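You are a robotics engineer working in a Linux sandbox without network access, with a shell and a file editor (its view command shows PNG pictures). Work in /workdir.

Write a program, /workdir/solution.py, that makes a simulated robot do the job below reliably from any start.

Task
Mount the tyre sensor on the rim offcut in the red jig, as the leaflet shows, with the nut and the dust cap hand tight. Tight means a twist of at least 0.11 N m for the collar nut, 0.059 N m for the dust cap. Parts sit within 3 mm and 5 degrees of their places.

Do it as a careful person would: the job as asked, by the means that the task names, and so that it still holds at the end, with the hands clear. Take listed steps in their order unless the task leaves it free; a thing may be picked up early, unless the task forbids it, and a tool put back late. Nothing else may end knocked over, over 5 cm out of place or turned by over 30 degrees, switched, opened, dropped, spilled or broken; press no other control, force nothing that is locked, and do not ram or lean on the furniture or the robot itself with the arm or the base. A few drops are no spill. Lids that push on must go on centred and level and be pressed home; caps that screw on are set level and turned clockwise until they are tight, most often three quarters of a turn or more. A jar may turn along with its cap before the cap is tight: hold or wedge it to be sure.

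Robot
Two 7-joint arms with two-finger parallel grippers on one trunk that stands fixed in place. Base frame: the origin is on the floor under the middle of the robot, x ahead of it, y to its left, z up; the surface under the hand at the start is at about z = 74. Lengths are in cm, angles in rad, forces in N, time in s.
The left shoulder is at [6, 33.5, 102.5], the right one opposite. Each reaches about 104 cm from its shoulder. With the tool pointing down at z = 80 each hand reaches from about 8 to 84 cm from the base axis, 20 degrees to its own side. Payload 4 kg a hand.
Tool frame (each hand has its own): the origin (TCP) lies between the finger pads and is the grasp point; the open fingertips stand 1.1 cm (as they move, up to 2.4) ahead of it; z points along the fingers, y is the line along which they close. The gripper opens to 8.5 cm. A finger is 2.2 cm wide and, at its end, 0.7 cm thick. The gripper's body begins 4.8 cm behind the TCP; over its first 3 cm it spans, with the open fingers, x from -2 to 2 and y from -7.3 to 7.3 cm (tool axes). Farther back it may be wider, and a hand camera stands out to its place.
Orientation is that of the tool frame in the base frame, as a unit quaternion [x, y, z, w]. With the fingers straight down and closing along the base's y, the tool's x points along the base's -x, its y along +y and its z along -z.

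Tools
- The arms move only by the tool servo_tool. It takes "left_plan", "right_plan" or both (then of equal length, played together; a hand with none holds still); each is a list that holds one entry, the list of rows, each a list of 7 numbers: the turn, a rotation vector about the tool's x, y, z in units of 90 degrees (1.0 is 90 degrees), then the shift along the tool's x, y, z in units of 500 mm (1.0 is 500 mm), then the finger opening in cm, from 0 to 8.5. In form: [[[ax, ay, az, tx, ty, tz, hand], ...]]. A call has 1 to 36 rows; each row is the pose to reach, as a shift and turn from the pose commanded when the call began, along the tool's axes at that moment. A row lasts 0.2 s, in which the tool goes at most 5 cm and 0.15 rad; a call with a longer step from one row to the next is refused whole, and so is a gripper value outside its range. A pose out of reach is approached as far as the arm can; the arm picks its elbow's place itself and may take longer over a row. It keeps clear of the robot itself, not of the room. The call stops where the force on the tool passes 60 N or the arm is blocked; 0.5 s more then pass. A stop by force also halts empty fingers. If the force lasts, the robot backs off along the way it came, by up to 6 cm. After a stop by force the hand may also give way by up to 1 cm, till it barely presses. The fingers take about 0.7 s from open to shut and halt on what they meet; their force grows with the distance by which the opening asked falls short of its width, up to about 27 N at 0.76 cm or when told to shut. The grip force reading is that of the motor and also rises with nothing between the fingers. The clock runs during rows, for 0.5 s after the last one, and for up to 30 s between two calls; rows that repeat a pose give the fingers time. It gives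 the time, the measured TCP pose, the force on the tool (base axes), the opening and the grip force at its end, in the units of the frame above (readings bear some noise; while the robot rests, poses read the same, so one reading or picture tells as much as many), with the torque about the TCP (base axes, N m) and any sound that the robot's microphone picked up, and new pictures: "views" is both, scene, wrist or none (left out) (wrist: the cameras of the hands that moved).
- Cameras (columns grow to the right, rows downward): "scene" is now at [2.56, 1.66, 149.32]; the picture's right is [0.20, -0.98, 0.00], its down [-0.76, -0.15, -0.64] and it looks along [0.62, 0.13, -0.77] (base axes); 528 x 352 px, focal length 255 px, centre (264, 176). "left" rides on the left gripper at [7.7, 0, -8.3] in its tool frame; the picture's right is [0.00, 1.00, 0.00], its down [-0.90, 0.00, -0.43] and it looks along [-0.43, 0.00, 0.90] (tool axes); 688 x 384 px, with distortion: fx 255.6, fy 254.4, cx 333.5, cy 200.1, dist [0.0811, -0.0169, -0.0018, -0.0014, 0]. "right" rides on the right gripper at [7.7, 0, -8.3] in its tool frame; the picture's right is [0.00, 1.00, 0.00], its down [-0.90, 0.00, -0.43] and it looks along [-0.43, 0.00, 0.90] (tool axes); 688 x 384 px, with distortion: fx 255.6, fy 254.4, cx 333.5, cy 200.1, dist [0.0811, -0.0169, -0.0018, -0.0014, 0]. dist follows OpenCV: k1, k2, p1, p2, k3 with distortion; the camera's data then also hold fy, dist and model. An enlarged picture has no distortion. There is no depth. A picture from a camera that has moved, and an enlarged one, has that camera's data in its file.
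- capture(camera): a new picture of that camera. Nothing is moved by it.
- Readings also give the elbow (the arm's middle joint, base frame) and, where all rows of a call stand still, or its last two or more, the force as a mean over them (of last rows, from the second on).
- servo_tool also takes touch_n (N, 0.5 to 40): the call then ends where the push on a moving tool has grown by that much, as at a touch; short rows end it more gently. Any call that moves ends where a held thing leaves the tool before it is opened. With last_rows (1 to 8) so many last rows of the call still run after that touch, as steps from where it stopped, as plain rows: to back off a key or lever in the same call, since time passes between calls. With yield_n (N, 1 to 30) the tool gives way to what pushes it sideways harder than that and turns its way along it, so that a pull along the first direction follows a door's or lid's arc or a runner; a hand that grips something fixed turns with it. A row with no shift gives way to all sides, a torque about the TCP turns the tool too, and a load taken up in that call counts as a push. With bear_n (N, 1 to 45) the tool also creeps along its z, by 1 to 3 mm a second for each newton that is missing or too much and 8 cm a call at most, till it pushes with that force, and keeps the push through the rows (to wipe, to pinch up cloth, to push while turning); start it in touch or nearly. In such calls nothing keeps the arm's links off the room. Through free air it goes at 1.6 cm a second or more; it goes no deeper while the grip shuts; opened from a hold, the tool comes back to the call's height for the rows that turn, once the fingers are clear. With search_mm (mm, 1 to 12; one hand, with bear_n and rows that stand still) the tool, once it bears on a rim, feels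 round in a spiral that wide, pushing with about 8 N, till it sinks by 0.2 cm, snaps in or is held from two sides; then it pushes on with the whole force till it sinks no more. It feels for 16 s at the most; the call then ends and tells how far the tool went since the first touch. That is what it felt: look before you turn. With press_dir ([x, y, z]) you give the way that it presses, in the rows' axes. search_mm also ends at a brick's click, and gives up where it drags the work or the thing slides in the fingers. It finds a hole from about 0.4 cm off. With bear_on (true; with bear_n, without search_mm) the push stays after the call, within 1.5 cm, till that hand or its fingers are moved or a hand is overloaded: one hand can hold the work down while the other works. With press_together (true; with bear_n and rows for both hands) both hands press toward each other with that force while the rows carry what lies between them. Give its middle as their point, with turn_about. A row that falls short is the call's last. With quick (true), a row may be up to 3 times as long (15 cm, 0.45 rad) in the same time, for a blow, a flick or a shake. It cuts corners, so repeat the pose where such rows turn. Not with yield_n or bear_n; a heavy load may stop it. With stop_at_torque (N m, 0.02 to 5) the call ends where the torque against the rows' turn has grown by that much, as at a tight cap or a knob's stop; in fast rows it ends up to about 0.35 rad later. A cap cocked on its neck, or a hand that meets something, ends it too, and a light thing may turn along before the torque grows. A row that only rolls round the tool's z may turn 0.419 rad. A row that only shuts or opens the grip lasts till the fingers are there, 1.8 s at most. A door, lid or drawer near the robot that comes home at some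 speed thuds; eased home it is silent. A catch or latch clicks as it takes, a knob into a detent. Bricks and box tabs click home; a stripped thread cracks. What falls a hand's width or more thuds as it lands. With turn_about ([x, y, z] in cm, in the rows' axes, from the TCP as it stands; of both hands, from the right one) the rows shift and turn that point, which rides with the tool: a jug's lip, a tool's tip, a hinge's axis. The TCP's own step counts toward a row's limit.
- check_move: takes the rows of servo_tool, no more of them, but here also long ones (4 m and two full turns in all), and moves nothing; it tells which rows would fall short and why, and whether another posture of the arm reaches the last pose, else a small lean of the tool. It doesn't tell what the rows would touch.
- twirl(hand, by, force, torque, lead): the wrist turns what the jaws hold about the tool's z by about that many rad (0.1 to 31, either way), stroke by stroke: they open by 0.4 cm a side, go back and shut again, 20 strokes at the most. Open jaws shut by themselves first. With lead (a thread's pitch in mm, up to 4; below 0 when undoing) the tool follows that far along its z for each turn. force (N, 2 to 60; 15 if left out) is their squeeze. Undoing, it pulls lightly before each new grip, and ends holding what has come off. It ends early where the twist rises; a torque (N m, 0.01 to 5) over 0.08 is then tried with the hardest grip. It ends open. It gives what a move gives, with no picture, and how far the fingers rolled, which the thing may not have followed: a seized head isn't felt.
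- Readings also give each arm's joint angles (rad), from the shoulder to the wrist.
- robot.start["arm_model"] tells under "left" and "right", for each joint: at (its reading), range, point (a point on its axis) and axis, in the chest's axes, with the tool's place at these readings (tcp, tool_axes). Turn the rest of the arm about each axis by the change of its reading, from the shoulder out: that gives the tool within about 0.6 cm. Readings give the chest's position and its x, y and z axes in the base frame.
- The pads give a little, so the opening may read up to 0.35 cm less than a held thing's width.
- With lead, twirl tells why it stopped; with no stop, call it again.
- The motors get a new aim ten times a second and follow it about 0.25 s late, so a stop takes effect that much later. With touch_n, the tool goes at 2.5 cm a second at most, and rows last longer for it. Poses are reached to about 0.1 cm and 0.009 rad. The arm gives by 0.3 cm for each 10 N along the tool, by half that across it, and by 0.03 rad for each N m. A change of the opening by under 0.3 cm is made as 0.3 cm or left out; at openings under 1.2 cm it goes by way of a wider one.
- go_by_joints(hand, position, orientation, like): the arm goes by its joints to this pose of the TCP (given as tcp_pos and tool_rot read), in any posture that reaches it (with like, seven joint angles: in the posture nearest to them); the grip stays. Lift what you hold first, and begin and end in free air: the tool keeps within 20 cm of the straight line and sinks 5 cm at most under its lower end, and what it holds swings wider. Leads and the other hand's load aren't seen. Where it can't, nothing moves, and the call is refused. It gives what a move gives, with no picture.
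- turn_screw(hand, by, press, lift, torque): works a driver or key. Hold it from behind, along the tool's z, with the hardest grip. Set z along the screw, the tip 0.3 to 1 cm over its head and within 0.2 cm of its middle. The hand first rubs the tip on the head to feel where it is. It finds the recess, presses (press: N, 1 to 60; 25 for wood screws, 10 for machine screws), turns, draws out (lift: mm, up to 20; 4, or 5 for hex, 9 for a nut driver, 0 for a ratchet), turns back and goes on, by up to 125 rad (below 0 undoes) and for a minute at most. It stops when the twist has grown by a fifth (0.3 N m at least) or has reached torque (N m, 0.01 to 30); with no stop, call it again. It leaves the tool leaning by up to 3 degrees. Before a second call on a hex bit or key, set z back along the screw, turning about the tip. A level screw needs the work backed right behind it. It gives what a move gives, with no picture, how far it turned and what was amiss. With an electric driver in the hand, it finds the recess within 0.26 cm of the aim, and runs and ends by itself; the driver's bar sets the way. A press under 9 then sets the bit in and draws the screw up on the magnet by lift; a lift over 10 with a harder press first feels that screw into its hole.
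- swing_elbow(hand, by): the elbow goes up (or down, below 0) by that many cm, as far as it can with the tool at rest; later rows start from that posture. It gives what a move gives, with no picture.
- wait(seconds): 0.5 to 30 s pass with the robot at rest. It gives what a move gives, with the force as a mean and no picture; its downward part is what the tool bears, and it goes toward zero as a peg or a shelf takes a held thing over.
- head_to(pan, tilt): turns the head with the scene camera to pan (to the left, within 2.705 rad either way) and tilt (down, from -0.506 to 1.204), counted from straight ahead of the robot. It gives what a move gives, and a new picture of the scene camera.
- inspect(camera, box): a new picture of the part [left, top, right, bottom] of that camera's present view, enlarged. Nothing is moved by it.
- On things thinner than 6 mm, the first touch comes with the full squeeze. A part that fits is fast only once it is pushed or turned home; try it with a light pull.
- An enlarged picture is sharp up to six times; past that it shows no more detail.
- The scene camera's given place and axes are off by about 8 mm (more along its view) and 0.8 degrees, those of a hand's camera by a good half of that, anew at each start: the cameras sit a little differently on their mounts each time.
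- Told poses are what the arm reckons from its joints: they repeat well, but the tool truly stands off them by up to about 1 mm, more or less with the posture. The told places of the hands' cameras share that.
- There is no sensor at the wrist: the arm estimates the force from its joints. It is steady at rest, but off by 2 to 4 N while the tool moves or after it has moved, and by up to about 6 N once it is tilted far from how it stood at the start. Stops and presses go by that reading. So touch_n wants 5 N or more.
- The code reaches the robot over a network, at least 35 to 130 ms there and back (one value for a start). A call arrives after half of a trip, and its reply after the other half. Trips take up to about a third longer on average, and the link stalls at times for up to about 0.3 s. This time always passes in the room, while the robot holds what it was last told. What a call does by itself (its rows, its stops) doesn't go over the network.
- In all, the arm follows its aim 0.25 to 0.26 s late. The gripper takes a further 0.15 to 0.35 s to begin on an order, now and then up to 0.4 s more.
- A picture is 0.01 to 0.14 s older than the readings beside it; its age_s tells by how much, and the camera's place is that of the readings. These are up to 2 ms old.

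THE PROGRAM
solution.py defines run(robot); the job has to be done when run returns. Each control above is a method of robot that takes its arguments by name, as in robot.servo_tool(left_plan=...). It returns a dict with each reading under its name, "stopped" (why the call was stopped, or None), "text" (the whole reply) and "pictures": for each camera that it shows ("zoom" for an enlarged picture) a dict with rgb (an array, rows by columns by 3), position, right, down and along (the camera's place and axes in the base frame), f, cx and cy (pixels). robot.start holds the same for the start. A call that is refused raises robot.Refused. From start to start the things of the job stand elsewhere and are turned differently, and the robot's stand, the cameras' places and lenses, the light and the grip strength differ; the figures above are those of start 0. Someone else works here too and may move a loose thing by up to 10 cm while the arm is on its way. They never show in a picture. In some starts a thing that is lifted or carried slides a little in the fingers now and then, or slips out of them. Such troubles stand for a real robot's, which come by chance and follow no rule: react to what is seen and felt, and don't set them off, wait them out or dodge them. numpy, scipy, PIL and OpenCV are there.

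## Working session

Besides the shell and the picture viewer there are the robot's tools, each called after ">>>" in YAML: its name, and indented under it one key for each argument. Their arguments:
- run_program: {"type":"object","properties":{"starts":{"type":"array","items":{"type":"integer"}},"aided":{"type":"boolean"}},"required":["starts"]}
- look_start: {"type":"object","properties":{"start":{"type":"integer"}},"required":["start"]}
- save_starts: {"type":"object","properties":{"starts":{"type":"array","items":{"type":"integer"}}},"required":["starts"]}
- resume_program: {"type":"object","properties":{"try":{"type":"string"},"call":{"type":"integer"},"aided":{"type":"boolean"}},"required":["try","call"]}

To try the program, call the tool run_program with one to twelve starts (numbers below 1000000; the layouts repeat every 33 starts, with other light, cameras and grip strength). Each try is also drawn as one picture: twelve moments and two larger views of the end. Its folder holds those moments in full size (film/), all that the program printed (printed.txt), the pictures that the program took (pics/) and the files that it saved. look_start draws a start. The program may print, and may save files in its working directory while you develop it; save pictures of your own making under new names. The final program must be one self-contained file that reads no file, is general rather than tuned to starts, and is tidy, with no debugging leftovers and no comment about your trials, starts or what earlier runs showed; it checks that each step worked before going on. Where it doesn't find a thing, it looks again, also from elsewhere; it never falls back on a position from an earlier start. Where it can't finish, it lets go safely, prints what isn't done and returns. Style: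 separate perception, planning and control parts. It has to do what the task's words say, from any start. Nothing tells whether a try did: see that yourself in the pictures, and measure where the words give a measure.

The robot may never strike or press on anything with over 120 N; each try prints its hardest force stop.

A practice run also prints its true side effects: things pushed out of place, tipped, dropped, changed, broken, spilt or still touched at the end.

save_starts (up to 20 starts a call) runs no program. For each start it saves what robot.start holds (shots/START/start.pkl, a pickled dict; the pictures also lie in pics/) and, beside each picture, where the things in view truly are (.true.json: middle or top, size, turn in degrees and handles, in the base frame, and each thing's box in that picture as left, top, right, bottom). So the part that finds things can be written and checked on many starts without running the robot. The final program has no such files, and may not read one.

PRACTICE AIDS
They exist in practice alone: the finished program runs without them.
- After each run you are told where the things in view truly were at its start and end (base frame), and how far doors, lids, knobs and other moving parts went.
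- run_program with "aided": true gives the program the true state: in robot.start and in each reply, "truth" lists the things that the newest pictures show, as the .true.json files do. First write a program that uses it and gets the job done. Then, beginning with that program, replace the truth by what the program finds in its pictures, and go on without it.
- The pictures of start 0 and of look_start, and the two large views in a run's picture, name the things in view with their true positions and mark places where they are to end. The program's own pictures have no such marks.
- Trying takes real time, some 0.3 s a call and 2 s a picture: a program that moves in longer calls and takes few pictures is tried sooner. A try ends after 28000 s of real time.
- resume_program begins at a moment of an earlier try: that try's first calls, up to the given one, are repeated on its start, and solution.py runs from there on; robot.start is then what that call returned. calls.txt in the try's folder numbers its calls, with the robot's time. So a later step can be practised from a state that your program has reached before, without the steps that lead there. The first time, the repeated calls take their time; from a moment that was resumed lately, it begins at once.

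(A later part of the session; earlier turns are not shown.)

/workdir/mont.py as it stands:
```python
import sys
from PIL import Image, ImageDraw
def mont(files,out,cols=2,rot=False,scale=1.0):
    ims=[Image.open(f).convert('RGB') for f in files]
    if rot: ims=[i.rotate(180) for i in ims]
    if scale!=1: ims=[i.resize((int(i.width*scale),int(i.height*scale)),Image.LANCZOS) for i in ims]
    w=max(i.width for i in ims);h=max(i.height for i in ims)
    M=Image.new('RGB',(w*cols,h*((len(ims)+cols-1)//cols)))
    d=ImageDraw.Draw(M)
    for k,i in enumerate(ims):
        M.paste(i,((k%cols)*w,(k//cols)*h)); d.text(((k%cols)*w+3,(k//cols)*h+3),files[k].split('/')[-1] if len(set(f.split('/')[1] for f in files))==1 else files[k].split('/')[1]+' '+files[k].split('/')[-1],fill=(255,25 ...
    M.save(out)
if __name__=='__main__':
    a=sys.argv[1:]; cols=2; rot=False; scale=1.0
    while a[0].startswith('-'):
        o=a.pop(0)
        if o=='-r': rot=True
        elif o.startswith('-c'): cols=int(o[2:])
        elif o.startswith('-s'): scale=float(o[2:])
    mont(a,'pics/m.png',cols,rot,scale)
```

```bash
cd /workdir; ls runs/004_start6/; cut -c1-200 runs/004_start6/printed.txt | head -28;  python3 mont.py -r -c3 -s0.75 $(ls runs/004_start6/pics/*zoom.png | head -21)
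```

```text
calls.txt
film
film.png
pics
printed.txt
solution.py
views.pkl
jig left t 5.9 p [60.51 11.62 89.28] rv [ 0.115  0.115 -0.115] f [-1.6 -0.2 -0.5] tq [ 0.1  -0.12 -0.12] w 8.52 0.1 q [ 0.157  0.831 -0.452  1.173  0.353  1.215  2.543] stop None
jig left t 8.6 p [60.51 11.61 89.39] rv [-0.235  0.    45.028] f [ 0.3 -0.1 -0.6] tq [-0.05  0.19 -0.01] w 8.52 0.0 q [ 0.236  0.799 -0.276  1.183  0.209  1.185  1.845] stop None
jig left t 11.0 p [60.48 11.58 89.24] rv [ 0.     0.127 90.324] f [-0.7  0.9  1.5] tq [-0.16  0.02 -0.04] w 8.52 0.0 q [ 0.34   0.784 -0.063  1.187  0.045  1.175  1.164] stop None
jig left t 13.4 p [60.51 11.56 89.25] rv [  0.      0.    134.822] f [-1.4  0.5 -1. ] tq [-0.21 -0.06 -0.04] w 8.52 0.3 q [ 0.431  0.78   0.117  1.192 -0.089  1.176  0.476] stop None
jig left t 16.2 p [60.49 11.65 89.33] rv [ -0.18    0.18  179.656] f [-0.2 -0.9  0.4] tq [ 0.07  0.13 -0.02] w 8.52 0.0 q [ 0.518  0.784  0.295  1.201 -0.225  1.187 -0.215] stop None
jig left t 18.6 p [60.54 11.53 89.32] rv [   0.146    0.292 -134.822] f [0.2 0.1 0.7] tq [-0.06  0.23 -0.07] w 8.52 0.0 q [ 0.621  0.812  0.504  1.201 -0.377  1.22  -0.913] stop None
jig left t 21.0 p [60.48 11.66 89.29] rv [  0.255   0.127 -90.   ] f [-0.5 -0.6 -0.5] tq [ 0.05  0.08 -0.02] w 8.52 0.1 q [ 0.698  0.841  0.674  1.21  -0.506  1.255 -1.609] stop None
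jig left t 26.1 p [57.54 13.27 87.78] rv [-26.146   6.692 148.005] f [-0.1  0.1 -0.3] tq [-0.04  0.09 -0.03] w 8.52 0.1 q [ 0.361  0.545  0.049  1.782 -0.197  0.48   0.36 ] stop None
jig left t 29.7 p [62.58 15.27 87.28] rv [-13.423  22.856  59.255] f [-0.3  0.1  0.4] tq [ 0.02  0.1  -0.04] w 8.52 0.0 q [-0.117  1.014 -0.543  0.991  0.033  1.344  1.857] stop None
jig left t 32.4 p [63.76 11.27 87.64] rv [ 0.461 20.287 -5.302] f [-0.5 -0.6  0.7] tq [ 0.03 -0.03  0.01] w 8.52 0.0 q [ 0.302  1.356 -0.494  0.075  0.384  2.059  2.864] stop None
jig left t 35.5 p [55.45 12.5  89.25] rv [ -2.081 -24.857  -9.827] f [ 0.2 -1.2  0.3] tq [0.1  0.23 0.08] w 8.52 0.1 q [ 0.086  0.539 -0.534  1.888  0.904  0.518  2.073] stop None
jig left t 38.9 p [57.98  7.17 89.07] rv [ 13.055 -22.966  58.746] f [-0.1 -0.2 -0.3] tq [-0.14  0.14 -0.06] w 8.52 0.0 q [ 0.581  0.829 -0.209  1.223  0.62   1.264  1.126] stop None
upright tyre sensor left t 45.4 p [60.04 29.03 87.69] rv [ 0.115  0.    -0.115] f [-0.6  0.6  0.3] tq [-0.05 -0.03  0.01] w 8.52 0.1 q [-0.276  0.801 -0.648  1.388  0.504  1.121  2.697] stop None
upright tyre sensor left t 47.7 p [53.24 30.78 90.86] rv [ -3.951 -29.863 -14.525] f [ 0.5 -0.3  0.3] tq [-0.11  0.29  0.12] w 8.52 0.1 q [-0.618  0.415 -0.723  2.147  0.714  0.209  2.745] stop None
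upright tyre sensor left t 50.9 p [60.06 29.1  87.7 ] rv [ 0.24   0.    59.902] f [ 0.1 -0.3 -0.2] tq [-0.01  0.12 -0.08] w 8.52 0.1 q [-0.127  0.738 -0.358  1.389  0.276  1.066  1.817] stop None
upright tyre sensor left t 53.2 p [59.97 32.06 87.1 ] rv [-15.481  15.609  89.429] f [ 0.4 -1.2  0.2] tq [ 0.21  0.17 -0.07] w 8.52 0.0 q [-0.405  0.789 -0.414  1.395 -0.063  1.037  1.696] stop None
upright tyre sensor left t 55.6 p [59.88 21.93 92.01] rv [ 21.796 -21.796  87.824] f [-1.   0.   0.7] tq [-0.17  0.06 -0.13] w 8.52 0.0 q [ 0.422  0.813 -0.035  1.152  0.466  1.421  0.997] stop None
wheel rim offcut left t 62.7 p [70.92 31.02 85.96] rv [-0.115 -0.344  0.115] f [-0.1 -0.6  0.2] tq [0.06 0.09 0.05] w 8.52 0.1 q [-0.162  1.031 -0.536  0.885  0.469  1.318  2.883] stop None
wheel rim offcut left t 65.0 p [64.11 32.81 89.02] rv [ -3.952 -29.641 -14.53 ] f [-0.1 -0.6 -0.5] tq [0.02 0.09 0.11] w 8.52 0.0 q [-0.574  0.672 -0.737  1.817  0.812  0.374  2.77 ] stop None
wheel rim offcut left t 68.3 p [70.89 30.94 85.94] rv [ 0.24  -0.24  60.001] f [-1.7 -1.2  0.6] tq [ 0.01 -0.06 -0.11] w 8.52 0.3 q [-0.115  1.012 -0.407  0.881  0.361  1.304  1.885] stop None
wheel rim offcut left t 70.5 p [70.98 34.1  85.33] rv [-15.721  15.848  88.828] f [-0.2 -0.5  0.3] tq [ 0.14 -0.09  0.13] w 8.52 0.0 q [-0.34   1.084 -0.478  0.831  0.073  1.316  1.649] stop None
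wheel rim offcut left t 72.9 p [70.89 23.98 90.18] rv [ 21.578 -21.835  88.497] f [-1.3 -1.3 -0.1] tq [ 0.06 -0.01 -0.14] w 8.52 0.1 q [ 0.326  1.114 -0.072  0.572  0.515  1.634  1.187] stop None
collar nut left t 84.5 p [59.42 -4.25 81.91] rv [-0.115  0.    -0.115] f [-2.2  0.8 -1.2] tq [-0.14 -0.22  0.14] w 8.52 0.1 q [ 0.419  1.079 -0.513  0.913  0.473  1.244  2.3  ] stop None
collar nut left t 86.7 p [54.18 -2.68 85.58] rv [ -3.719 -29.751 -14.643] f [-1.2 -0.7  1.1] tq [0.02 0.03 0.1 ] w 8.52 0.0 q [ 0.637  0.658 -0.183  1.772  0.993  0.426  1.782] stop None
collar nut left t 90.1 p [59.46 -4.11 82.02] rv [-0.12   0.24  60.001] f [-1.  -0.1 -0.8] tq [-0.02 -0.1   0.04] w 8.52 0.0 q [ 0.497  1.042 -0.281  0.92   0.255  1.21   1.361] stop None
collar nut left t 92.3 p [59.55 -1.99 81.59] rv [-15.589  15.589  88.934] f [-0.7 -1.  -0.9] tq [0.08 0.   0.03] w 8.52 0.1 q [ 0.241  0.941 -0.375  1.262 -0.016  0.819  1.136] stop None
dust cap left t 99.7 p [48.01 -7.47 81.92] rv [-0.115 -0.115 -0.229] f [-1.6 -0.3  1.1] tq [-0.02 -0.03  0.11] w 8.52 0.0 q [ 0.517  0.923 -0.501  1.272  0.456  1.054  2.073] stop None
dust cap left t 101.9 p [42.77 -5.96 85.48] rv [ -3.836 -29.642 -14.53 ] f [ 0.5 -1.6 -1.2] tq [0.1 0.1 0.1] w 8.52 0.0 q [ 0.993  0.576 -0.021  1.939  1.021  0.422  1.485] stop None
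```

View /workdir/pics/m.png

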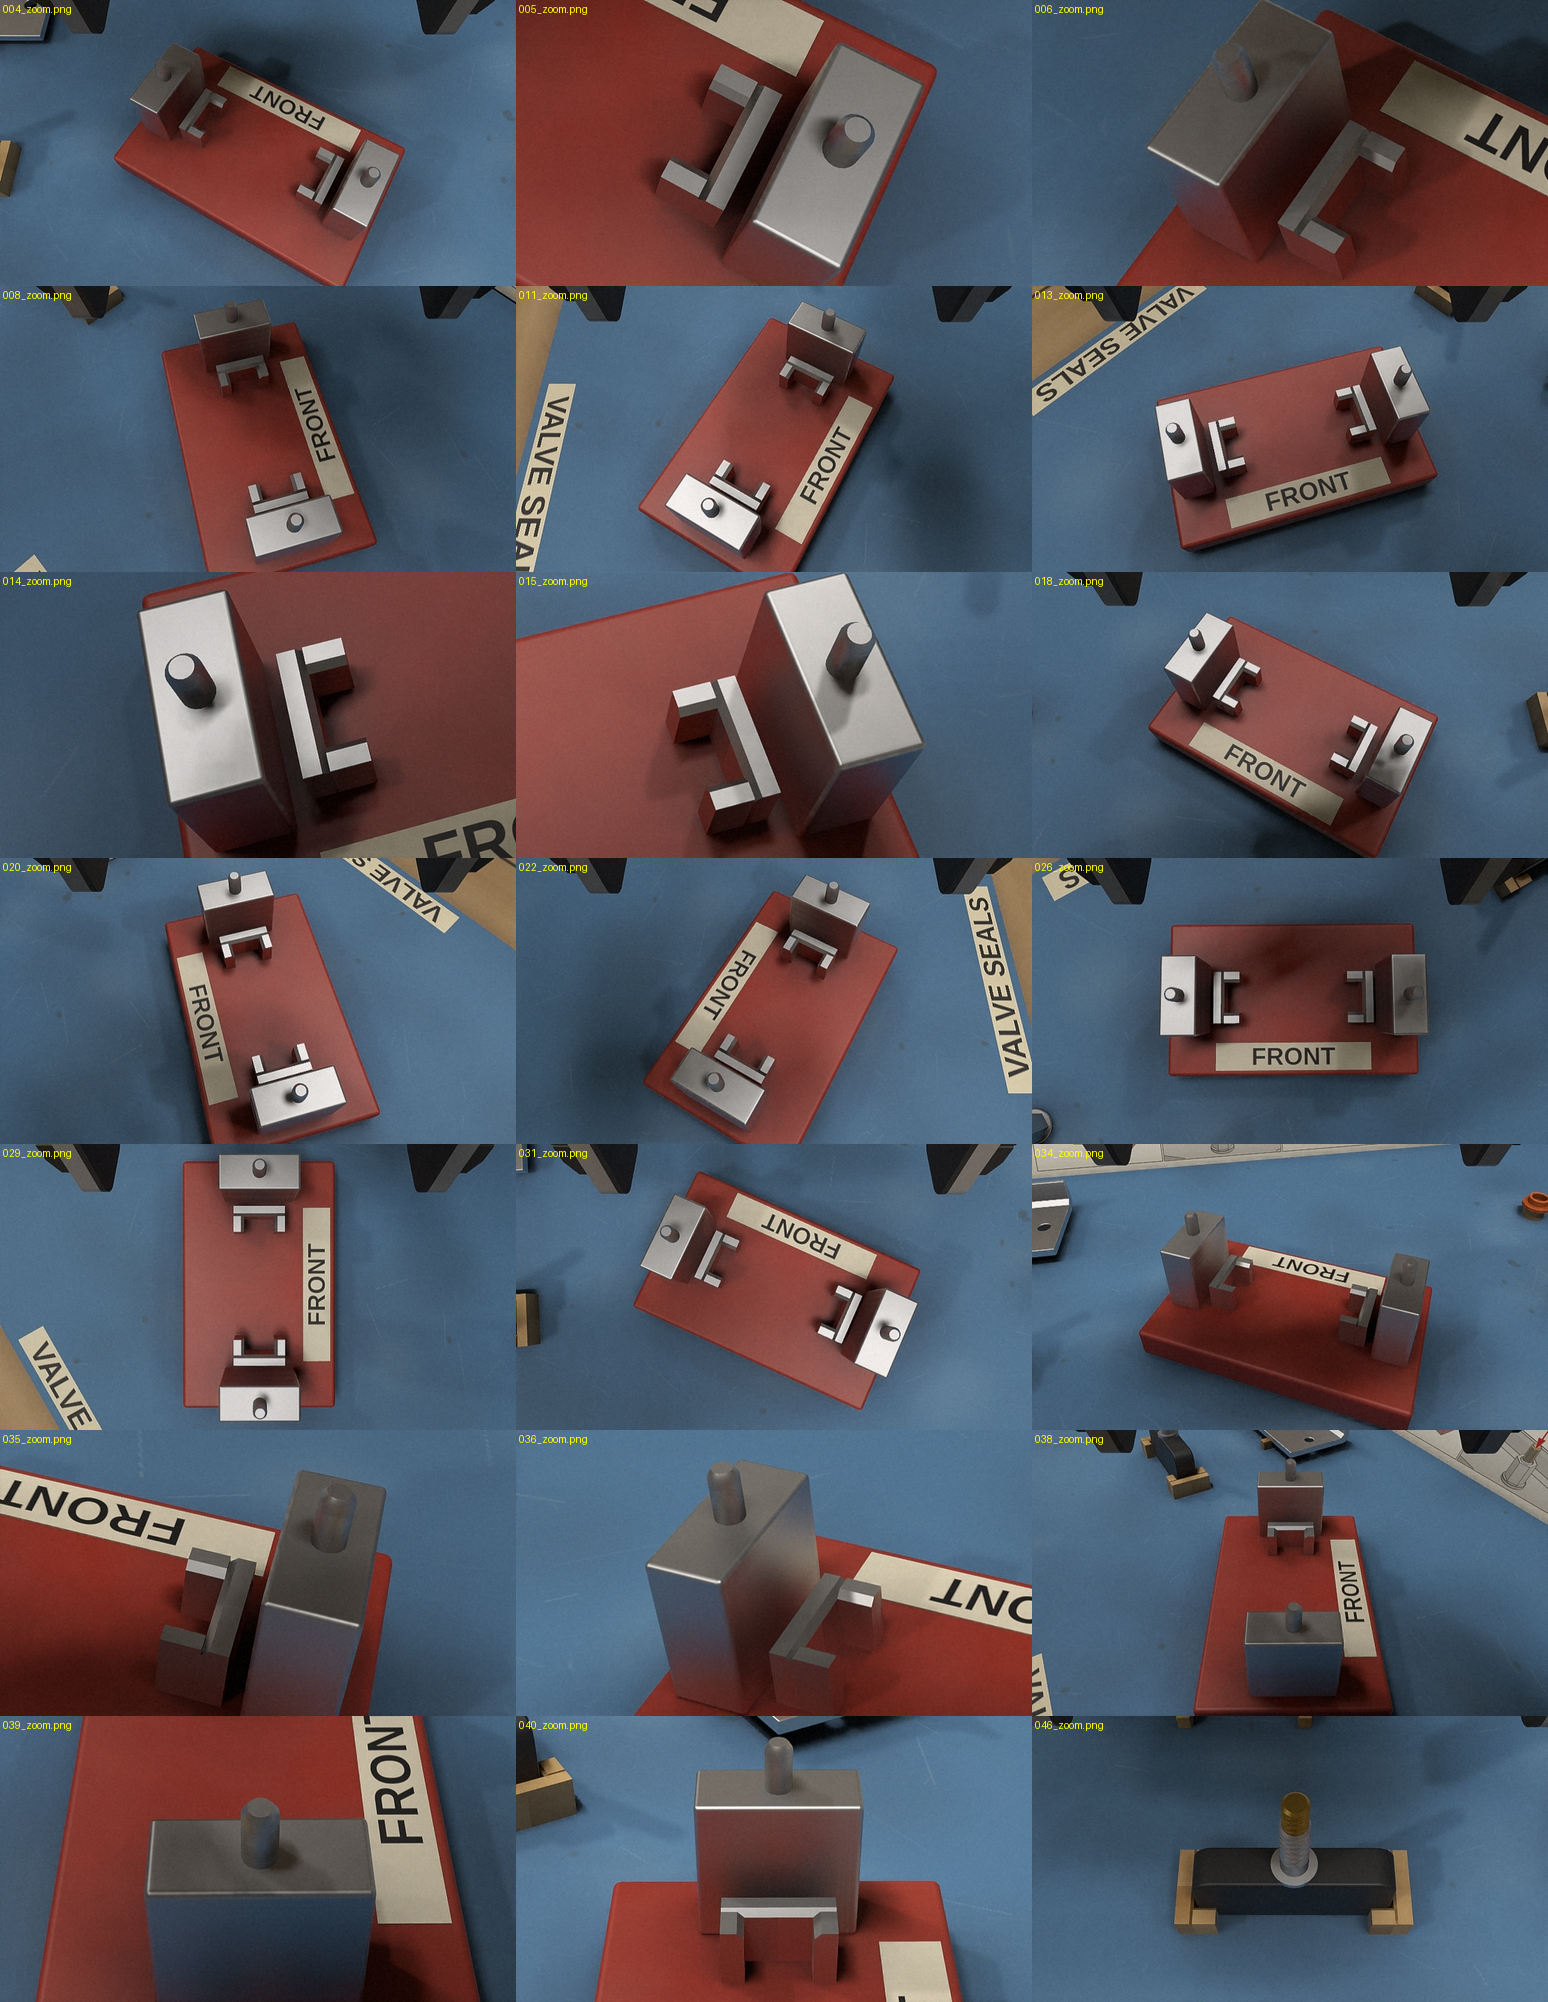

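```bash
cd /workdir; python3 - <<'EOF'
import pickle,cv2,numpy as np
V=pickle.load(open('runs/004_start6/views.pkl','rb'))
for i,v in enumerate(V): print(i,v['tag'],end='; ')
idx=[21,24,26,29,35,37,38,40,41,42,43,44]
ims=[cv2.resize(V[i]['pic']['rgb'][::-1,::-1,::-1],(516,288),interpolation=cv2.INTER_AREA) for i in idx]
cv2.imwrite('pics/m.png',np.vstack([np.hstack(ims[k:k+3]) for k in range(0,12,3)]))
EOF
```

```text
0 jig; 1 jigz; 2 jigz; 3 jig; 4 jig; 5 jig; 6 jigz; 7 jigz; 8 jig; 9 jig; 10 jig; 11 jig; 12 jig; 13 jig; 14 jig; 15 jigz; 16 jigz; 17 jig; 18 jigz; 19 jigz; 20 upright tyre sensor; 21 upright tyre sensor; 22 upright tyre sensor; 23 upright tyre sensor; 24 upright tyre sensor; 25 wheel rim offcut; 26 wheel rim offcut; 27 wheel rim offcut; 28 wheel rim offcut; 29 wheel rim offcut; 30 collar nut; 31 collar nut; 32 collar nut; 33 collar nut; 34 dust cap; 35 dust cap; 36 dust cap; 37 dust cap; 38 fingers; 39 fingers; 40 fingers; 41 fingers; 42 fingers; 43 grommet; 44 grommet; 45 grommet; 46 grommet; 
```

View /workdir/pics/m.png

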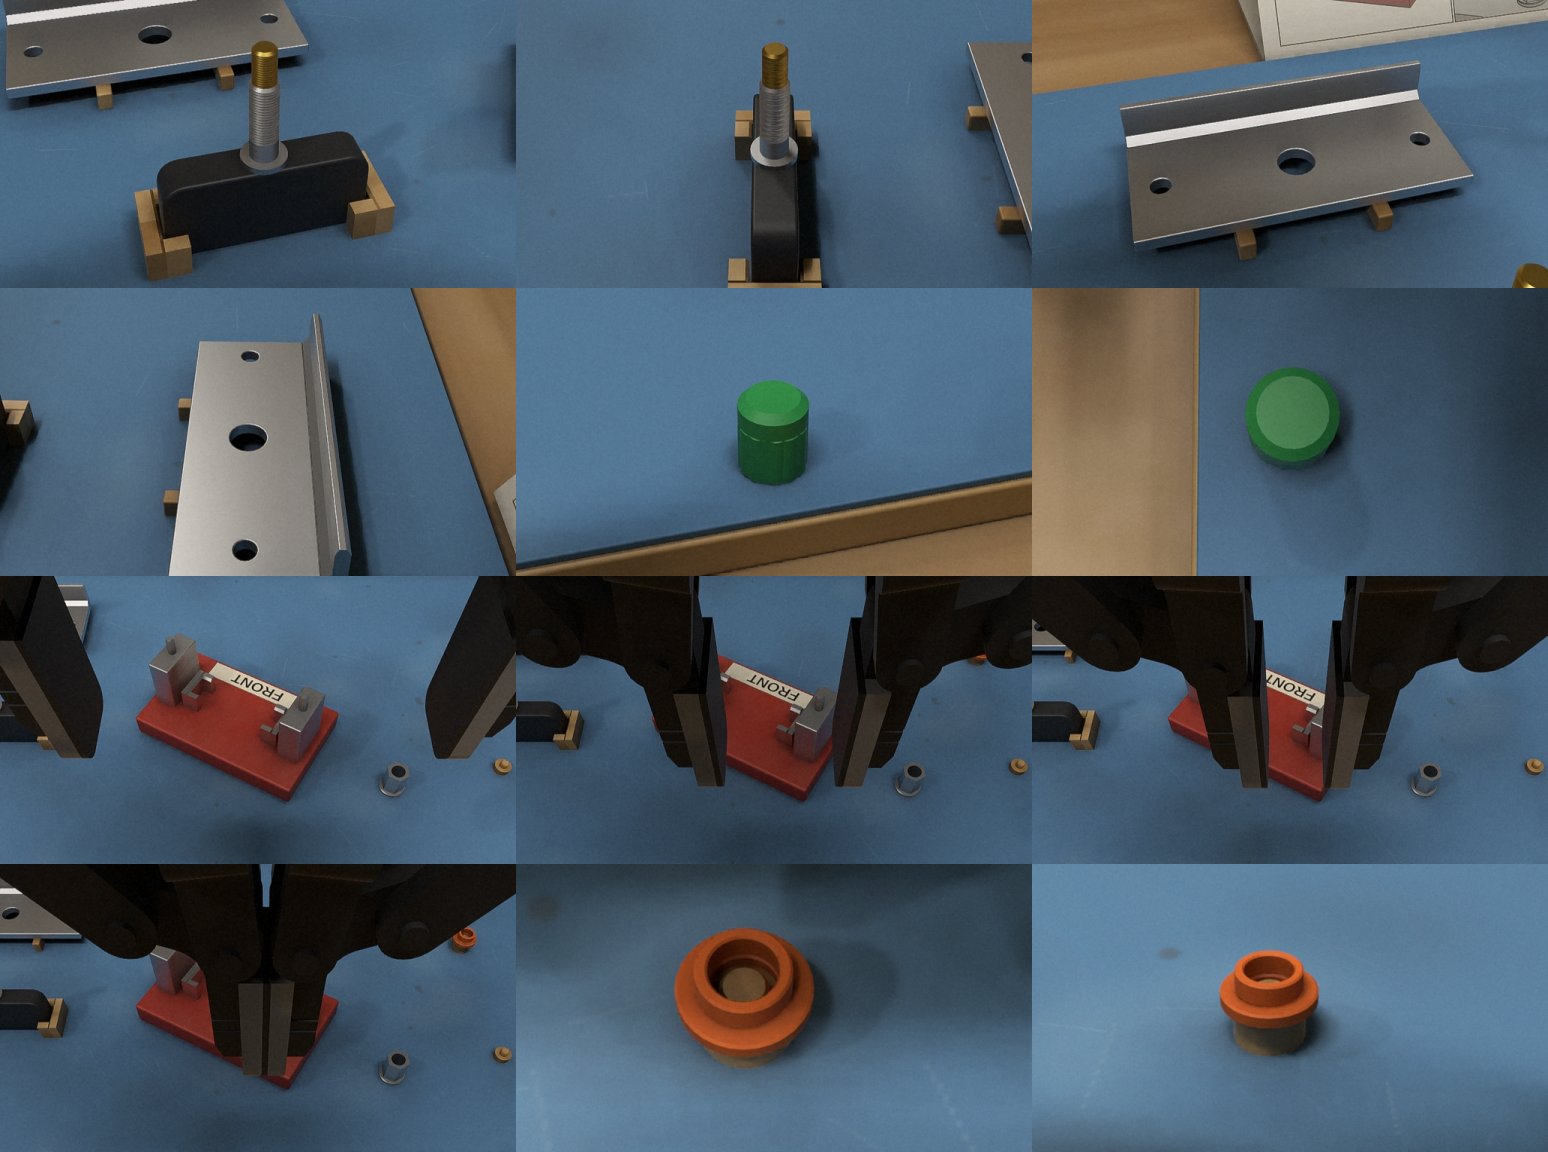

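```bash
cd /workdir; cat > dev/cal0.py <<'EOF'
import pickle,cv2,numpy as np
from scipy.optimize import least_squares
from scipy.spatial.transform import Rotation as Rot
np.set_printoptions(precision=3,suppress=True,linewidth=200)
V=pickle.load(open('runs/004_start6/views.pkl','rb'))
def cam(v,m):
    p=v['pic']; A=np.stack([p['right'],p['down'],p['along']],1); A=Rot.from_matrix(A).as_matrix()
    return p['position']+A@m[:3], A@Rot.from_rotvec(m[3:6]).as_matrix()
def proj(v,m,P):
    c,A=cam(v,m); q=(P-c)@A; p=v['pic']
    return q[...,:2]/q[...,2:]*p['f']+[p['cx']-.5,p['cy']-.5]
obs=[]
a=np.radians(61); R=Rot.from_euler('z',a).as_matrix()
G=np.array([[-4,-3.7,0],[4,-3.7,0],[4,-2.3,0],[-4,-2.3,0]])@R.T+[60.5,11.6,76.6]
for i,v in enumerate(V):
    if v['tag']!='jig': continue
    im=v['pic']['rgb'].astype(np.float32)
    r,g,b=im[...,0],im[...,1],im[...,2]
    mk=((g>0.8*r)&(b<0.88*g)&(g>70)).astype(np.uint8)
    poly=np.zeros_like(mk); cv2.fillConvexPoly(poly,proj(v,np.zeros(6),G).astype(np.int32),1); poly=cv2.dilate(poly,np.ones((41,41),np.uint8))
    mk=cv2.morphologyEx(mk*poly,cv2.MORPH_OPEN,np.ones((3,3),np.uint8))
    n,lab,st,_=cv2.connectedComponentsWithStats(mk); k=1+np.argmax(st[1:,4])
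    c=cv2.convexHull(cv2.findNonZero((lab==k).astype(np.uint8)))
    q=cv2.approxPolyDP(c,4,True)[:,0].astype(np.float32)
    qq=cv2.cornerSubPix(g.copy(),q.reshape(-1,1,2).copy(),(4,4),(-1,-1),(3,30,.01))[:,0]
    pr=proj(v,np.zeros(6),G)
    if len(q)!=4: print(i,'skip',len(q)); continue
    from scipy.optimize import linear_sum_assignment as lsa
    off=qq.mean(0)-pr.mean(0)
    rr,cc=lsa(np.linalg.norm(pr[:,None]+off-qq[None],axis=2)**2)
    for j,k in zip(rr,cc): obs.append((i,j,qq[k]))
def res(x):
    P=x[6:].reshape(4,3)
    return np.concatenate([proj(V[i],x[:6],P[j])-u for i,j,u in obs])
s=least_squares(res,np.r_[np.zeros(6),G.ravel()],loss='cauchy',f_scale=1.)
print(s.x[:3],np.degrees(s.x[3:6])); P=s.x[6:].reshape(4,3); print((P-[60.5,11.6,75.1])@R)
for k in range(0,len(obs),4): print(obs[k][0],s.fun[2*k:2*k+8])
np.save('dev/m6.npy',s.x[:6])
EOF
python3 dev/cal0.py
```

```text
0 skip 6
4 skip 5
5 skip 6
8 skip 6
10 skip 6
11 skip 5
13 skip 5
[  -24303.285    31584.603 -1739297.021] [-1.048 -0.221 17.232]
[[-343118.202 -204849.634 -305929.817]
 [ 243473.06  -394906.847 -230888.228]
 [ 281007.009 -278067.879 -225910.021]
 [-329684.261 -162943.419 -321377.823]]
3 [-22.741 -82.327  -0.37    0.195   0.053  -0.38  -30.803 -53.799]
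9 [-0.05  48.762 -0.695  0.191  0.815 -0.282 34.642 84.793]
12 [  -0.059 -133.584    0.073   21.827   19.936   15.614    0.155 -137.023]
14 [ -0.196  -0.243 121.631  26.871 131.761  22.539   0.206   0.161]
17 [ -0.036   3.55   -0.278 116.717   0.657 115.752 -27.786  -0.176]
```

```bash
cd /workdir; mkdir -p src; cat > src/10_geometry.py <<'EOF'
import itertools

import cv2
import numpy as np
from scipy.spatial import ConvexHull
from scipy.spatial.transform import Rotation

# ======================================================================================
# Geometry. Lengths are in cm, angles in rad; a pose is a 4 x 4 matrix.
# ======================================================================================

X, Y, Z = np.eye(3)


def unit(v):
    v = np.asarray(v, float)
    return v / np.maximum(np.linalg.norm(v, axis=-1, keepdims=True), 1e-12)


def pose(position=(0, 0, 0), axes=np.eye(3)):
    out = np.eye(4)
    out[:3, :3], out[:3, 3] = axes, position
    return out


def shift(x=0.0, y=0.0, z=0.0):
    return pose((x, y, z))


def turn(axis, angle):
    return pose(axes=cv2.Rodrigues(np.asarray(axis, float) * angle)[0])


def nudge(six):
    """The pose given by a shift and a rotation vector."""
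    return pose(six[:3], cv2.Rodrigues(np.array(six[3:6], float))[0])


def six_of(p):
    return np.r_[p[:3, 3], Rotation.from_matrix(p[:3, :3]).as_rotvec()]


def inverse(p):
    return pose(-p[:3, :3].T @ p[:3, 3], p[:3, :3].T)


def apply(p, points):
    return np.asarray(points, float) @ p[:3, :3].T + p[:3, 3]


def heading(p):
    return float(np.arctan2(p[1, 0], p[0, 0]))


def lean(p):
    """How far a pose's z axis is off the vertical."""
    return float(np.arccos(np.clip(p[2, 2], -1, 1)))


def wrap(angle, period=2 * np.pi):
    return (angle + period / 2) % period - period / 2


def upright(position, yaw=0.0):
    return shift(*position) @ turn(Z, yaw)


class Shape:
    """Sample points on the edges of a body, with the convex solids that can hide them."""

    SKIN = 0.02

    def __init__(self, spacing):
        self.spacing = spacing
        self.points, self.tangents, self.radii = np.zeros((0, 3)), np.zeros((0, 3)), np.zeros(0)
        self.solids, self.corners = [], np.zeros((0, 3))

    def _add(self, points, tangents, radius=0.0):
        for r in ([radius, -radius] if radius else [0.0]):
            self.points = np.vstack([self.points, points])
            self.tangents = np.vstack([self.tangents, np.broadcast_to(tangents, points.shape)])
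            self.radii = np.r_[self.radii, np.full(len(points), r)]

    def line(self, a, b, radius=0.0):
        """A sharp straight edge or, with a radius, the outline of a rod."""
        a, b = np.array(a, float), np.array(b, float)
        count = max(1, int(np.linalg.norm(b - a) / self.spacing + 0.537))
        self._add(a + np.outer((np.arange(count) + 0.5) / count, b - a), unit(b - a), radius)

    def loop(self, points):
        for a, b in zip(points, np.roll(points, -1, axis=0)):
            self.line(a, b)

    def circle(self, radius, z, x=0.0, y=0.0):
        count = max(12, int(2 * np.pi * radius / self.spacing + 0.537))
        ring = polygon(1.0, 0.0, count)
        self._add(radius * ring + (x, y, z), np.cross(Z, ring))

    def solid(self, corners, bevel=0.0):
        corners = np.array(corners, float)
        planes = ConvexHull(corners).equations
        planes = planes[np.unique(planes.round(5), axis=0, return_index=True)[1]]
        self.solids.append(planes + (0, 0, 0, self.SKIN + 0.3 * bevel))
        self.corners = np.vstack([self.corners, corners])

    def prism(self, face, sweep, edges=True):
        face = np.array(face, float)
        self.solid(np.vstack([face, face + sweep]))
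        if edges:
            self.loop(face)
            self.loop(face + sweep)
            for corner in face:
                self.line(corner, corner + sweep)

    def box(self, xs, ys, zs, bevel=0.0, edges=True):
        self.solid(list(itertools.product(xs, ys, zs)), bevel)
        core = [(min(s) + bevel, max(s) - bevel) for s in (xs, ys, zs)]
        for a, b in itertools.combinations(itertools.product(*core), 2):
            if edges and np.count_nonzero(np.subtract(a, b)) == 1:
                self.line(a, b, bevel)

    def drum(self, radius, low, high, x=0.0, y=0.0, top_radius=None):
        """An upright cylinder, or with a top radius a cone, without its end circles."""
        self.solid(np.vstack([polygon(radius, low, 16), polygon(top_radius or radius, high, 16)]) + (x, y, 0))
        if top_radius is None:
            self.line((x, y, low), (x, y, high), radius)

    def contour(self, eye, chosen=slice(None)):
        """The edge points as they lie for an eye at this place in the body's frame."""
        points = self.points[chosen]
        return points + self.radii[chosen, None] * unit(np.cross(self.tangents[chosen], points - eye))

    def hides(self, eye, points):
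        """Which points the body hides from the eye, both given in its own frame."""
        hidden = np.zeros(len(points), bool)
        for planes in self.solids:
            start = planes[:, :3] @ eye + planes[:, 3]
            rate = (points - eye) @ planes[:, :3].T
            cut = -start / np.where(np.abs(rate) < 1e-9, 1e-9, rate)
            enter = np.where(rate <= -1e-9, cut, 0.0).max(axis=1)
            leave = np.where(rate > -1e-9, cut, 1.0).min(axis=1)
            hidden |= np.maximum(enter, 0.0) < np.minimum(leave, 1.0)
        return hidden


def polygon(radius, z, count):
    angles = np.arange(count) * 2 * np.pi / count
    return np.stack([radius * np.cos(angles), radius * np.sin(angles), np.full(count, float(z))], axis=1)

EOF
cat > dev/fit0.py <<'EOF'
exec(open('/workdir/src/10_geometry.py').read())
import pickle
np.set_printoptions(precision=3,suppress=True,linewidth=200)
class View:
    def __init__(self, picture):
        self.rgb = np.ascontiguousarray(picture["rgb"][..., :3])
        axes = np.stack([picture["right"], picture["down"], picture["along"]], axis=1)
        self.told = pose(picture["position"], Rotation.from_matrix(axes).as_matrix())
        self.focal = np.array([picture["f"], picture.get("fy", picture["f"])], float)
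        self.centre = np.array([picture["cx"], picture["cy"]], float) - 0.5
        self.dist = np.array(picture.get("dist", np.zeros(5)), float)
        self.size = np.array(self.rgb.shape[1::-1])
        self.tone = cv2.GaussianBlur(np.log(self.rgb.astype(np.float32) + 25.0), (0, 0), 1.0)
    def pixels(self, local):
        x, y = (local[:, :2] / np.maximum(local[:, 2:], 1e-3)).T
        k1, k2, p1, p2, k3 = self.dist
        r2 = np.minimum(x * x + y * y, 3.0)
        gain = 1 + r2 * (k1 + r2 * (k2 + r2 * k3))
        bent = np.stack([x * gain + 2 * p1 * x * y + p2 * (r2 + 2 * x * x),
                         y * gain + 2 * p2 * x * y + p1 * (r2 + 2 * y * y)], axis=1)
        return bent * self.focal + self.centre
    def edges_across(self, pixels, normals, reach):
        steps = np.arange(-reach - 2, reach + 3)
        along = normals[:, ::-1] * (1, -1)
        profile = 0
        for side in (-2.0, 0.0, 2.0):
            at = ((pixels + side * along)[:, None] + steps[:, None] * normals[:, None]).astype(np.float32)
            profile = profile + cv2.remap(self.tone, at[..., 0], at[..., 1], cv2.INTER_LINEAR, borderMode=cv2.BORDER_REPLICATE) / 3
        slope = np.linalg.norm(profile[:, 2:] - profile[:, :-2], axis=2) / 2
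        a, b, c = slope[:, :-2], slope[:, 1:-1], slope[:, 2:]
        peak = (b >= a) & (b > c)
        where = steps[2:-2] + np.where(peak, 0.5 * (a - c) / np.minimum(a - 2 * b + c, -1e-9), 0)
        strength = np.where(peak, b**2 / (b**2 + 0.04**2), 0)*(1+np.minimum(b,0.3)/0.3)/2
        best = np.argsort(-strength, axis=1)[:, :6]
        return np.take_along_axis(where, best, 1), np.take_along_axis(strength, best, 1)

def outline(view, shape, local, chosen=slice(None)):
    return view.pixels(apply(local, shape.contour(inverse(local)[:3, 3], chosen)))

def visible(view, shape, local, others):
    eye = inverse(local)[:3, 3]
    points = shape.contour(eye)
    seen = apply(local, points)
    pixels = view.pixels(seen)
    run = view.pixels(apply(local, points + 0.01 * shape.tangents)) - pixels
    good = (seen[:, 2] > 1) & np.all((pixels > 4) & (pixels < view.size - 5), axis=1)
    good &= np.linalg.norm(run, axis=1) * seen[:, 2] > 0.002 * view.focal[0]
    for body, at in [(shape, local)] + list(others):
        back = inverse(at)
        good[good] = ~body.hides(back[:3, 3], apply(back, seen[good]))
    chosen = np.flatnonzero(good)
    return chosen, pixels[chosen], unit(run[chosen, ::-1] * (1, -1))

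def fit(layout, x0, spread, reaches=(16, 8, 4), start=None):
    """layout(x) -> list of (view, shape, local, others)"""
    x0 = np.array(x0, float); x = x0.copy() if start is None else np.array(start,float); spread = np.array(spread, float)
    free = np.flatnonzero(spread > 0)
    for reach in reaches:
        terms = layout(x)
        picks = [visible(*term) for term in terms]
        found = [t[0].edges_across(p[1], p[2], reach) for t, p in zip(terms, picks) if len(p[0])]
        where, strength = (np.vstack(part) for part in zip(*found))
        def offsets(z):
            return np.concatenate([np.sum((outline(*t[:3], p[0]) - p[1]) * p[2], axis=1) for t, p in zip(layout(z), picks)])
        jac = np.stack([offsets(x + 1e-5 * np.eye(len(x))[k]) / 1e-5 for k in free], axis=1)
        step = np.zeros(len(free))
        for sigma in np.geomspace(reach / 2, max(reach / 6, 0.6), 12):
            miss = where - (jac @ step)[:, None]
            like = strength * np.exp(-0.5 * (miss / sigma) ** 2)
            share = like / (like.sum(axis=1, keepdims=True) + 0.1)
            weight = share.sum(axis=1) / 4
            prior = 1 / spread[free] ** 2
            info = jac.T @ (jac * weight[:, None]) + np.diag(prior)
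            step = np.linalg.solve(info, jac.T @ (share * where).sum(axis=1) / 4 + prior * (x0 - x)[free])
        x[free] += step
    miss = where - (jac @ step)[:, None]
    hit = ((np.abs(miss) < 1.5) & (strength > 0.15)).any(axis=1)
    sd=np.zeros(len(x)); sd[free]=np.sqrt(np.diag(np.linalg.inv(info)))
    k=np.cumsum([0]+[len(p[0]) for p in picks])
    return x, np.array([hit[a:b].mean() if b>a else 0 for a,b in zip(k[:-1],k[1:])]), sd

def draw(terms, scale=2, crop=None):
    view=terms[0][0]
    im=np.clip(255*(view.rgb[...,::-1]/255.)**0.7,0,255).astype(np.uint8)
    im=cv2.resize(im,None,fx=scale,fy=scale,interpolation=cv2.INTER_CUBIC)
    P=[]
    for t in terms:
        c,px,n=visible(*t); P.append(px)
        for p in px: cv2.circle(im,tuple(int(round(16*((a+.5)*scale-.5))) for a in p),14,(0,255,255),-1,cv2.LINE_AA,4)
    P=np.vstack(P)
    if crop and len(P):
        c=((P.min(0)+P.max(0))/2*scale).astype(int); w,h=crop
        im=cv2.getRectSubPix(im,(w,h),(float(c[0]),float(c[1])))
    return im[::-1,::-1]
def tile(ims,cols,out='pics/m.png'):
    h=max(i.shape[0] for i in ims); w=max(i.shape[1] for i in ims)
    M=np.zeros((h*((len(ims)+cols-1)//cols),w*cols,3),np.uint8)
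    for k,i in enumerate(ims): M[k//cols*h:k//cols*h+i.shape[0],k%cols*w:k%cols*w+i.shape[1]]=i
    cv2.imwrite(out,M)
EOF
cat > dev/cal1.py <<'EOF'
exec(open('/workdir/dev/fit0.py').read())
V=pickle.load(open('runs/004_start6/views.pkl','rb'))
D=dict(bx=6.5,by=4,bz=1.5,bev=0.15,lx=4.05,ly0=-3.75,ly1=-2.25,px0=4.45,px1=5.95,py=1.7,pz=5.3,pin=5.2,pr=0.3,ptr=0.22,ptz=6.4,sx0=2.6,sx1=3.35,sx2=3.85,sy0=0.75,sy1=1.25,sz=3.1,ch=0.15,chz=0.2)
def jig(d):
    s=Shape(0.3); g=type('d',(),d)
    s.box((-g.bx,g.bx),(-g.by,g.by),(0,g.bz),g.bev)
    s.loop([(-g.lx,g.ly0,g.bz),(g.lx,g.ly0,g.bz),(g.lx,g.ly1,g.bz),(-g.lx,g.ly1,g.bz)])
    for k in (-1,1):
        s.box((k*g.px0,k*g.px1),(-g.py,g.py),(g.bz,g.pz),0.06)
        s.drum(g.pr,g.pz,g.ptz-0.2,k*g.pin); s.circle(g.ptr,g.ptz,k*g.pin); s.circle(g.pr,g.pz,k*g.pin)
        s.prism([(k*x,-g.sy1,z) for x,z in ((g.sx1,g.bz),(g.sx1,g.sz-g.chz),(g.sx1+g.ch,g.sz),(g.sx2,g.sz),(g.sx2,g.bz))],(0,2*g.sy1,0))
        for j in (-1,1):
            s.prism([(k*g.sx0,j*y,z) for y,z in ((g.sy0,g.bz),(g.sy0,g.sz-g.chz),(g.sy0+g.ch,g.sz),(g.sy1,g.sz),(g.sy1,g.bz))],(k*(g.sx1-g.sx0),0,0))
    return s
if __name__=='__main__':
    views=[View(v['pic']) for v in V if v['tag']=='jig']
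    S=jig(D)
    def lay(x,S=S):
        J=upright(x[6:9],x[9]); M=nudge(x[:6])
        return [(v,S,inverse(v.told@M)@J,[]) for v in views]
    x0=np.r_[np.zeros(6),60.5,11.6,75.1,np.radians(61)]
    x,hit,sd=fit(lay,x0,[.5]*3+[.01]*3+[.1,.1,.1,.02],(32,24,16,8,4))
    print(x,hit,sd)
    tile([draw([t],1.5,(800,560)) for t in [lay(x)[i] for i in (0,7,10,11)]],2)
    np.save('dev/x6.npy',x)
EOF
python3 dev/cal1.py
```

```text
[ 0.112  0.118  0.042  0.013  0.002 -0.009 60.381 11.691 75.198  1.065] [0.621 0.741 0.715 0.628 0.701 0.747 0.678 0.746 0.663 0.652 0.445 0.746] [0.027 0.017 0.009 0.001 0.001 0.002 0.002 0.002 0.008 0.003]
```

View /workdir/pics/m.png

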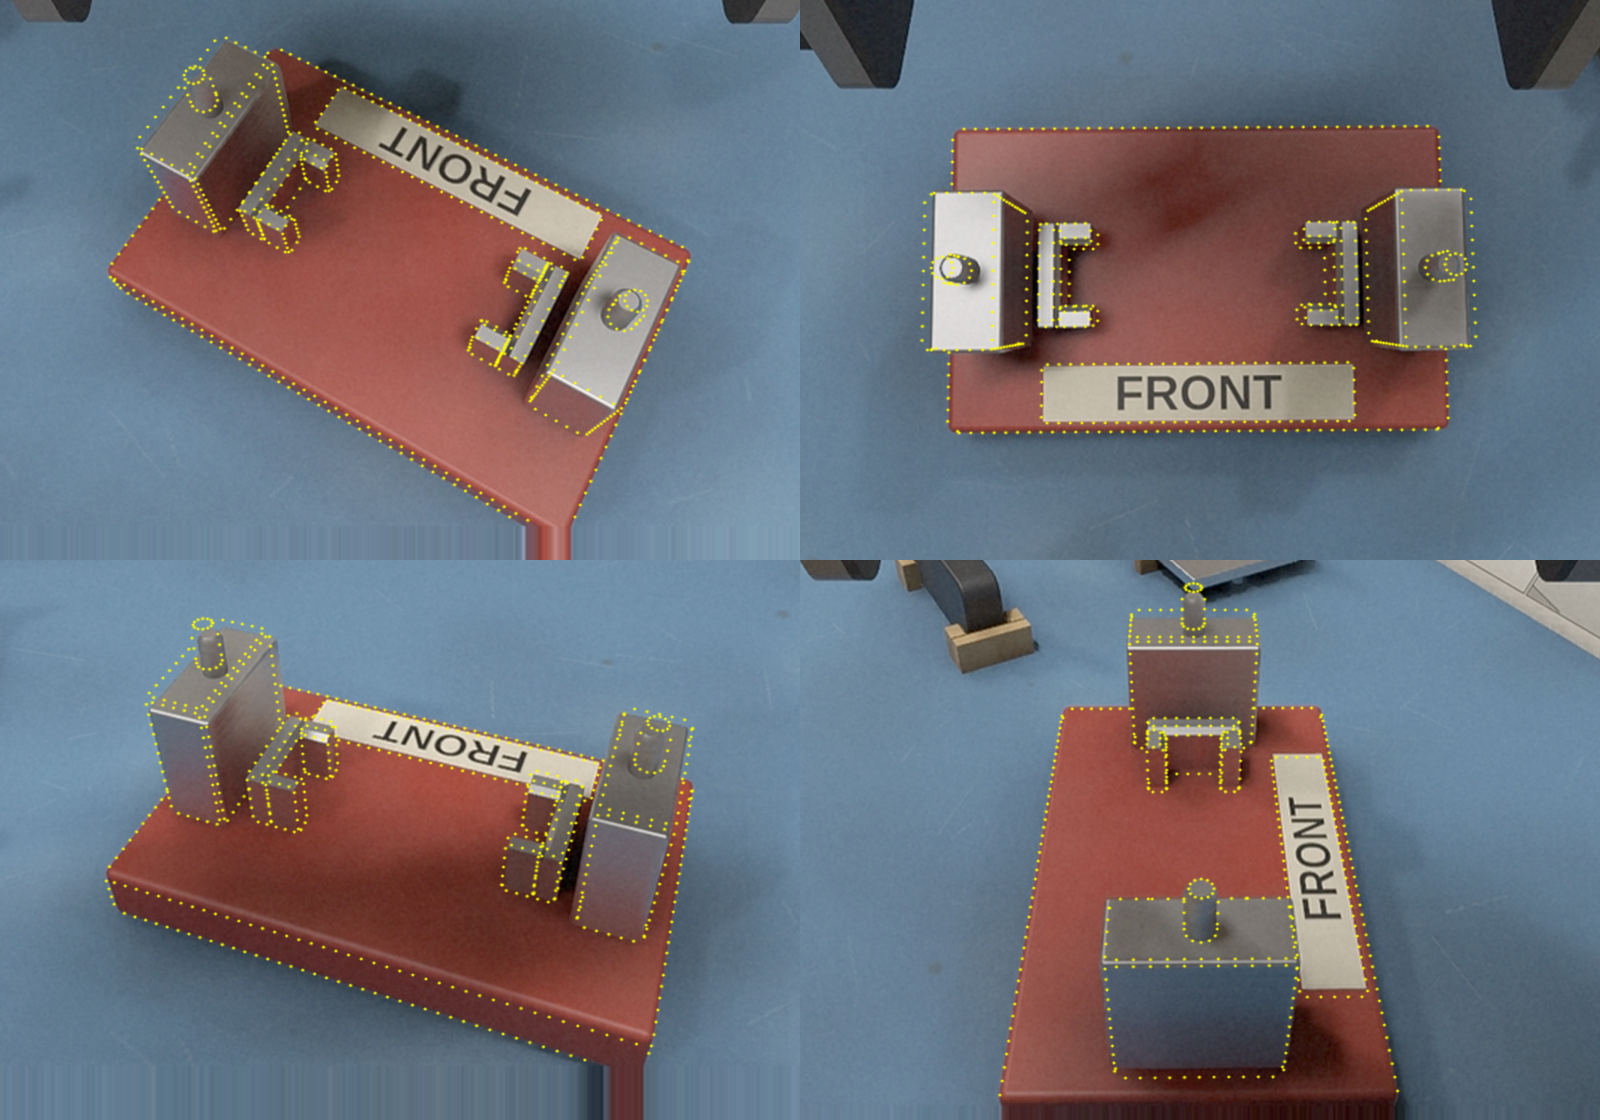

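```bash
cd /workdir; python3 - <<'EOF'
s=open('src/10_geometry.py').read()
s=s.replace('''        self.solids, self.corners = [], np.zeros((0, 3))

    def _add(self, points, tangents, radius=0.0):
''','''        self.faces = np.zeros((0, 2, 3))
        self.solids, self.corners = [], np.zeros((0, 3))

    def _add(self, points, tangents, radius=0.0, faces=0.0):
''')
s=s.replace('''            self.radii = np.r_[self.radii, np.full(len(points), r)]

    def line(self, a, b, radius=0.0):
        """A sharp straight edge or, with a radius, the outline of a rod."""''','''            self.radii = np.r_[self.radii, np.full(len(points), r)]
            self.faces = np.vstack([self.faces, np.broadcast_to(faces, (len(points), 2, 3))])

    def line(self, a, b, radius=0.0, faces=0.0):
        """A sharp edge, the outline of a rod, or the rounded edge between faces with these two normals."""''')
s=s.replace("unit(b - a), radius)","unit(b - a), radius, faces)")
s=s.replace('''            if edges and np.count_nonzero(np.subtract(a, b)) == 1:
                self.line(a, b, bevel)
''','''            across = np.equal(a, b)
            if edges and across.sum() == 2:
                self.line(a, b, bevel, np.diag(np.sign(a - np.mean(core, axis=1)))[across])
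''')
s=s.replace('''    def hides(self, eye, points):''','''    def on_surface(self, eye):
        """Which of the contour points lie on the part of a rounded edge that really exists."""
        outward = self.contour(eye) - self.points
        return np.all(np.einsum("nk,nfk->nf", outward, self.faces) >= 0, axis=1)

    def hides(self, eye, points):''')
open('src/10_geometry.py','w').write(s)
s=open('dev/fit0.py').read()
s=s.replace("good = (seen[:, 2] > 1) &","good = shape.on_surface(eye) & (seen[:, 2] > 1) &")
open('dev/fit0.py','w').write(s)
EOF
cat > dev/cal2.py <<'EOF'
exec(open('/workdir/dev/cal1.py').read().split("if __name__")[0])
import functools
D.update(pz=5.0,ptz=6.1,sx0=2.75,px0=4.35,px1=5.95,pin=5.15,lx=4.0)
keys=list(D)
idx=[i for i,v in enumerate(V) if v['tag'] in('jig','jigz')]
views=[View(V[i]['pic']) for i in idx]
grp=np.cumsum([V[i]['tag']=='jig' for i in idx])-1; ng=grp.max()+1
@functools.lru_cache(64)
def sh(t): return jig(dict(zip(keys,t)))
n=len(keys)
def lay(x):
    S=sh(tuple(x[10:10+n])); J=upright(x[6:9],x[9]); M=nudge(x[:6]); e=x[10+n:].reshape(-1,6)
    return [(v,S,inverse(v.told@M)@J@nudge(e[g]),[]) for v,g in zip(views,grp)]
x0=np.r_[np.load('dev/x6.npy'),[D[k] for k in keys],np.zeros(6*ng)]
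sp=np.r_[[.5]*3,[.01]*3,[.1,.1,.1,.02],[0 if k in('bx','by') else .1 for k in keys],np.tile([.02]*3+[.001]*3,ng)]
x,hit,sd=fit(lay,x0,sp,(16,12,8,6,4,4))
print(x[:10],hit); print({k:round(float(a),3) for k,a in zip(keys,x[10:])}); e=x[10+n:].reshape(-1,6); e[:,3:]*=57.3; print(e)
np.save('dev/x6b.npy',x[:10])
tile([draw([t],1.25) for t in [lay(x)[i] for i in (6,11,16,19)]],2)
EOF
time python3 dev/cal2.py
```

```text
[ 0.158  0.046 -0.032  0.008  0.    -0.005 60.38  11.692 75.211  1.061] [0.917 0.925 0.882 0.918 0.933 0.943 0.958 0.945 0.929 0.941 0.942 0.927 0.938 0.95  0.88  0.948 0.907 0.978 0.884 0.942]
{'bx': 6.5, 'by': 4.0, 'bz': 1.634, 'bev': 0.248, 'lx': 4.008, 'ly0': -3.71, 'ly1': -2.292, 'px0': 4.3, 'px1': 5.889, 'py': 1.785, 'pz': 5.073, 'pin': 5.098, 'pr': 0.297, 'ptr': 0.196, 'ptz': 6.213, 'sx0': 2.643, 'sx1': 3.395, 'sx2': 3.905, 'sy0': 0.744, 'sy1': 1.256, 'sz': 3.016, 'ch': 0.149, 'chz': 0.16}
[[-0.006  0.008  0.01   0.052 -0.01   0.006]
 [-0.016  0.024 -0.014  0.006 -0.007 -0.011]
 [ 0.003 -0.001  0.002  0.024 -0.011 -0.011]
 [ 0.006  0.014  0.026  0.045 -0.037  0.016]
 [-0.011  0.009  0.003  0.024 -0.024  0.02 ]
 [ 0.013 -0.014 -0.011  0.041  0.003  0.024]
 [ 0.027 -0.014  0.002  0.019  0.02   0.005]
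 [ 0.014  0.009 -0.01   0.024  0.005  0.017]
 [-0.03  -0.003 -0.015  0.025 -0.008 -0.008]
 [-0.011 -0.042 -0.001  0.044 -0.004 -0.005]
 [-0.013  0.013 -0.014  0.06   0.008 -0.002]
 [ 0.024 -0.002  0.023  0.024 -0.001 -0.051]]
real	0m4.203s
user	0m5.126s
sys	0m0.200s
```

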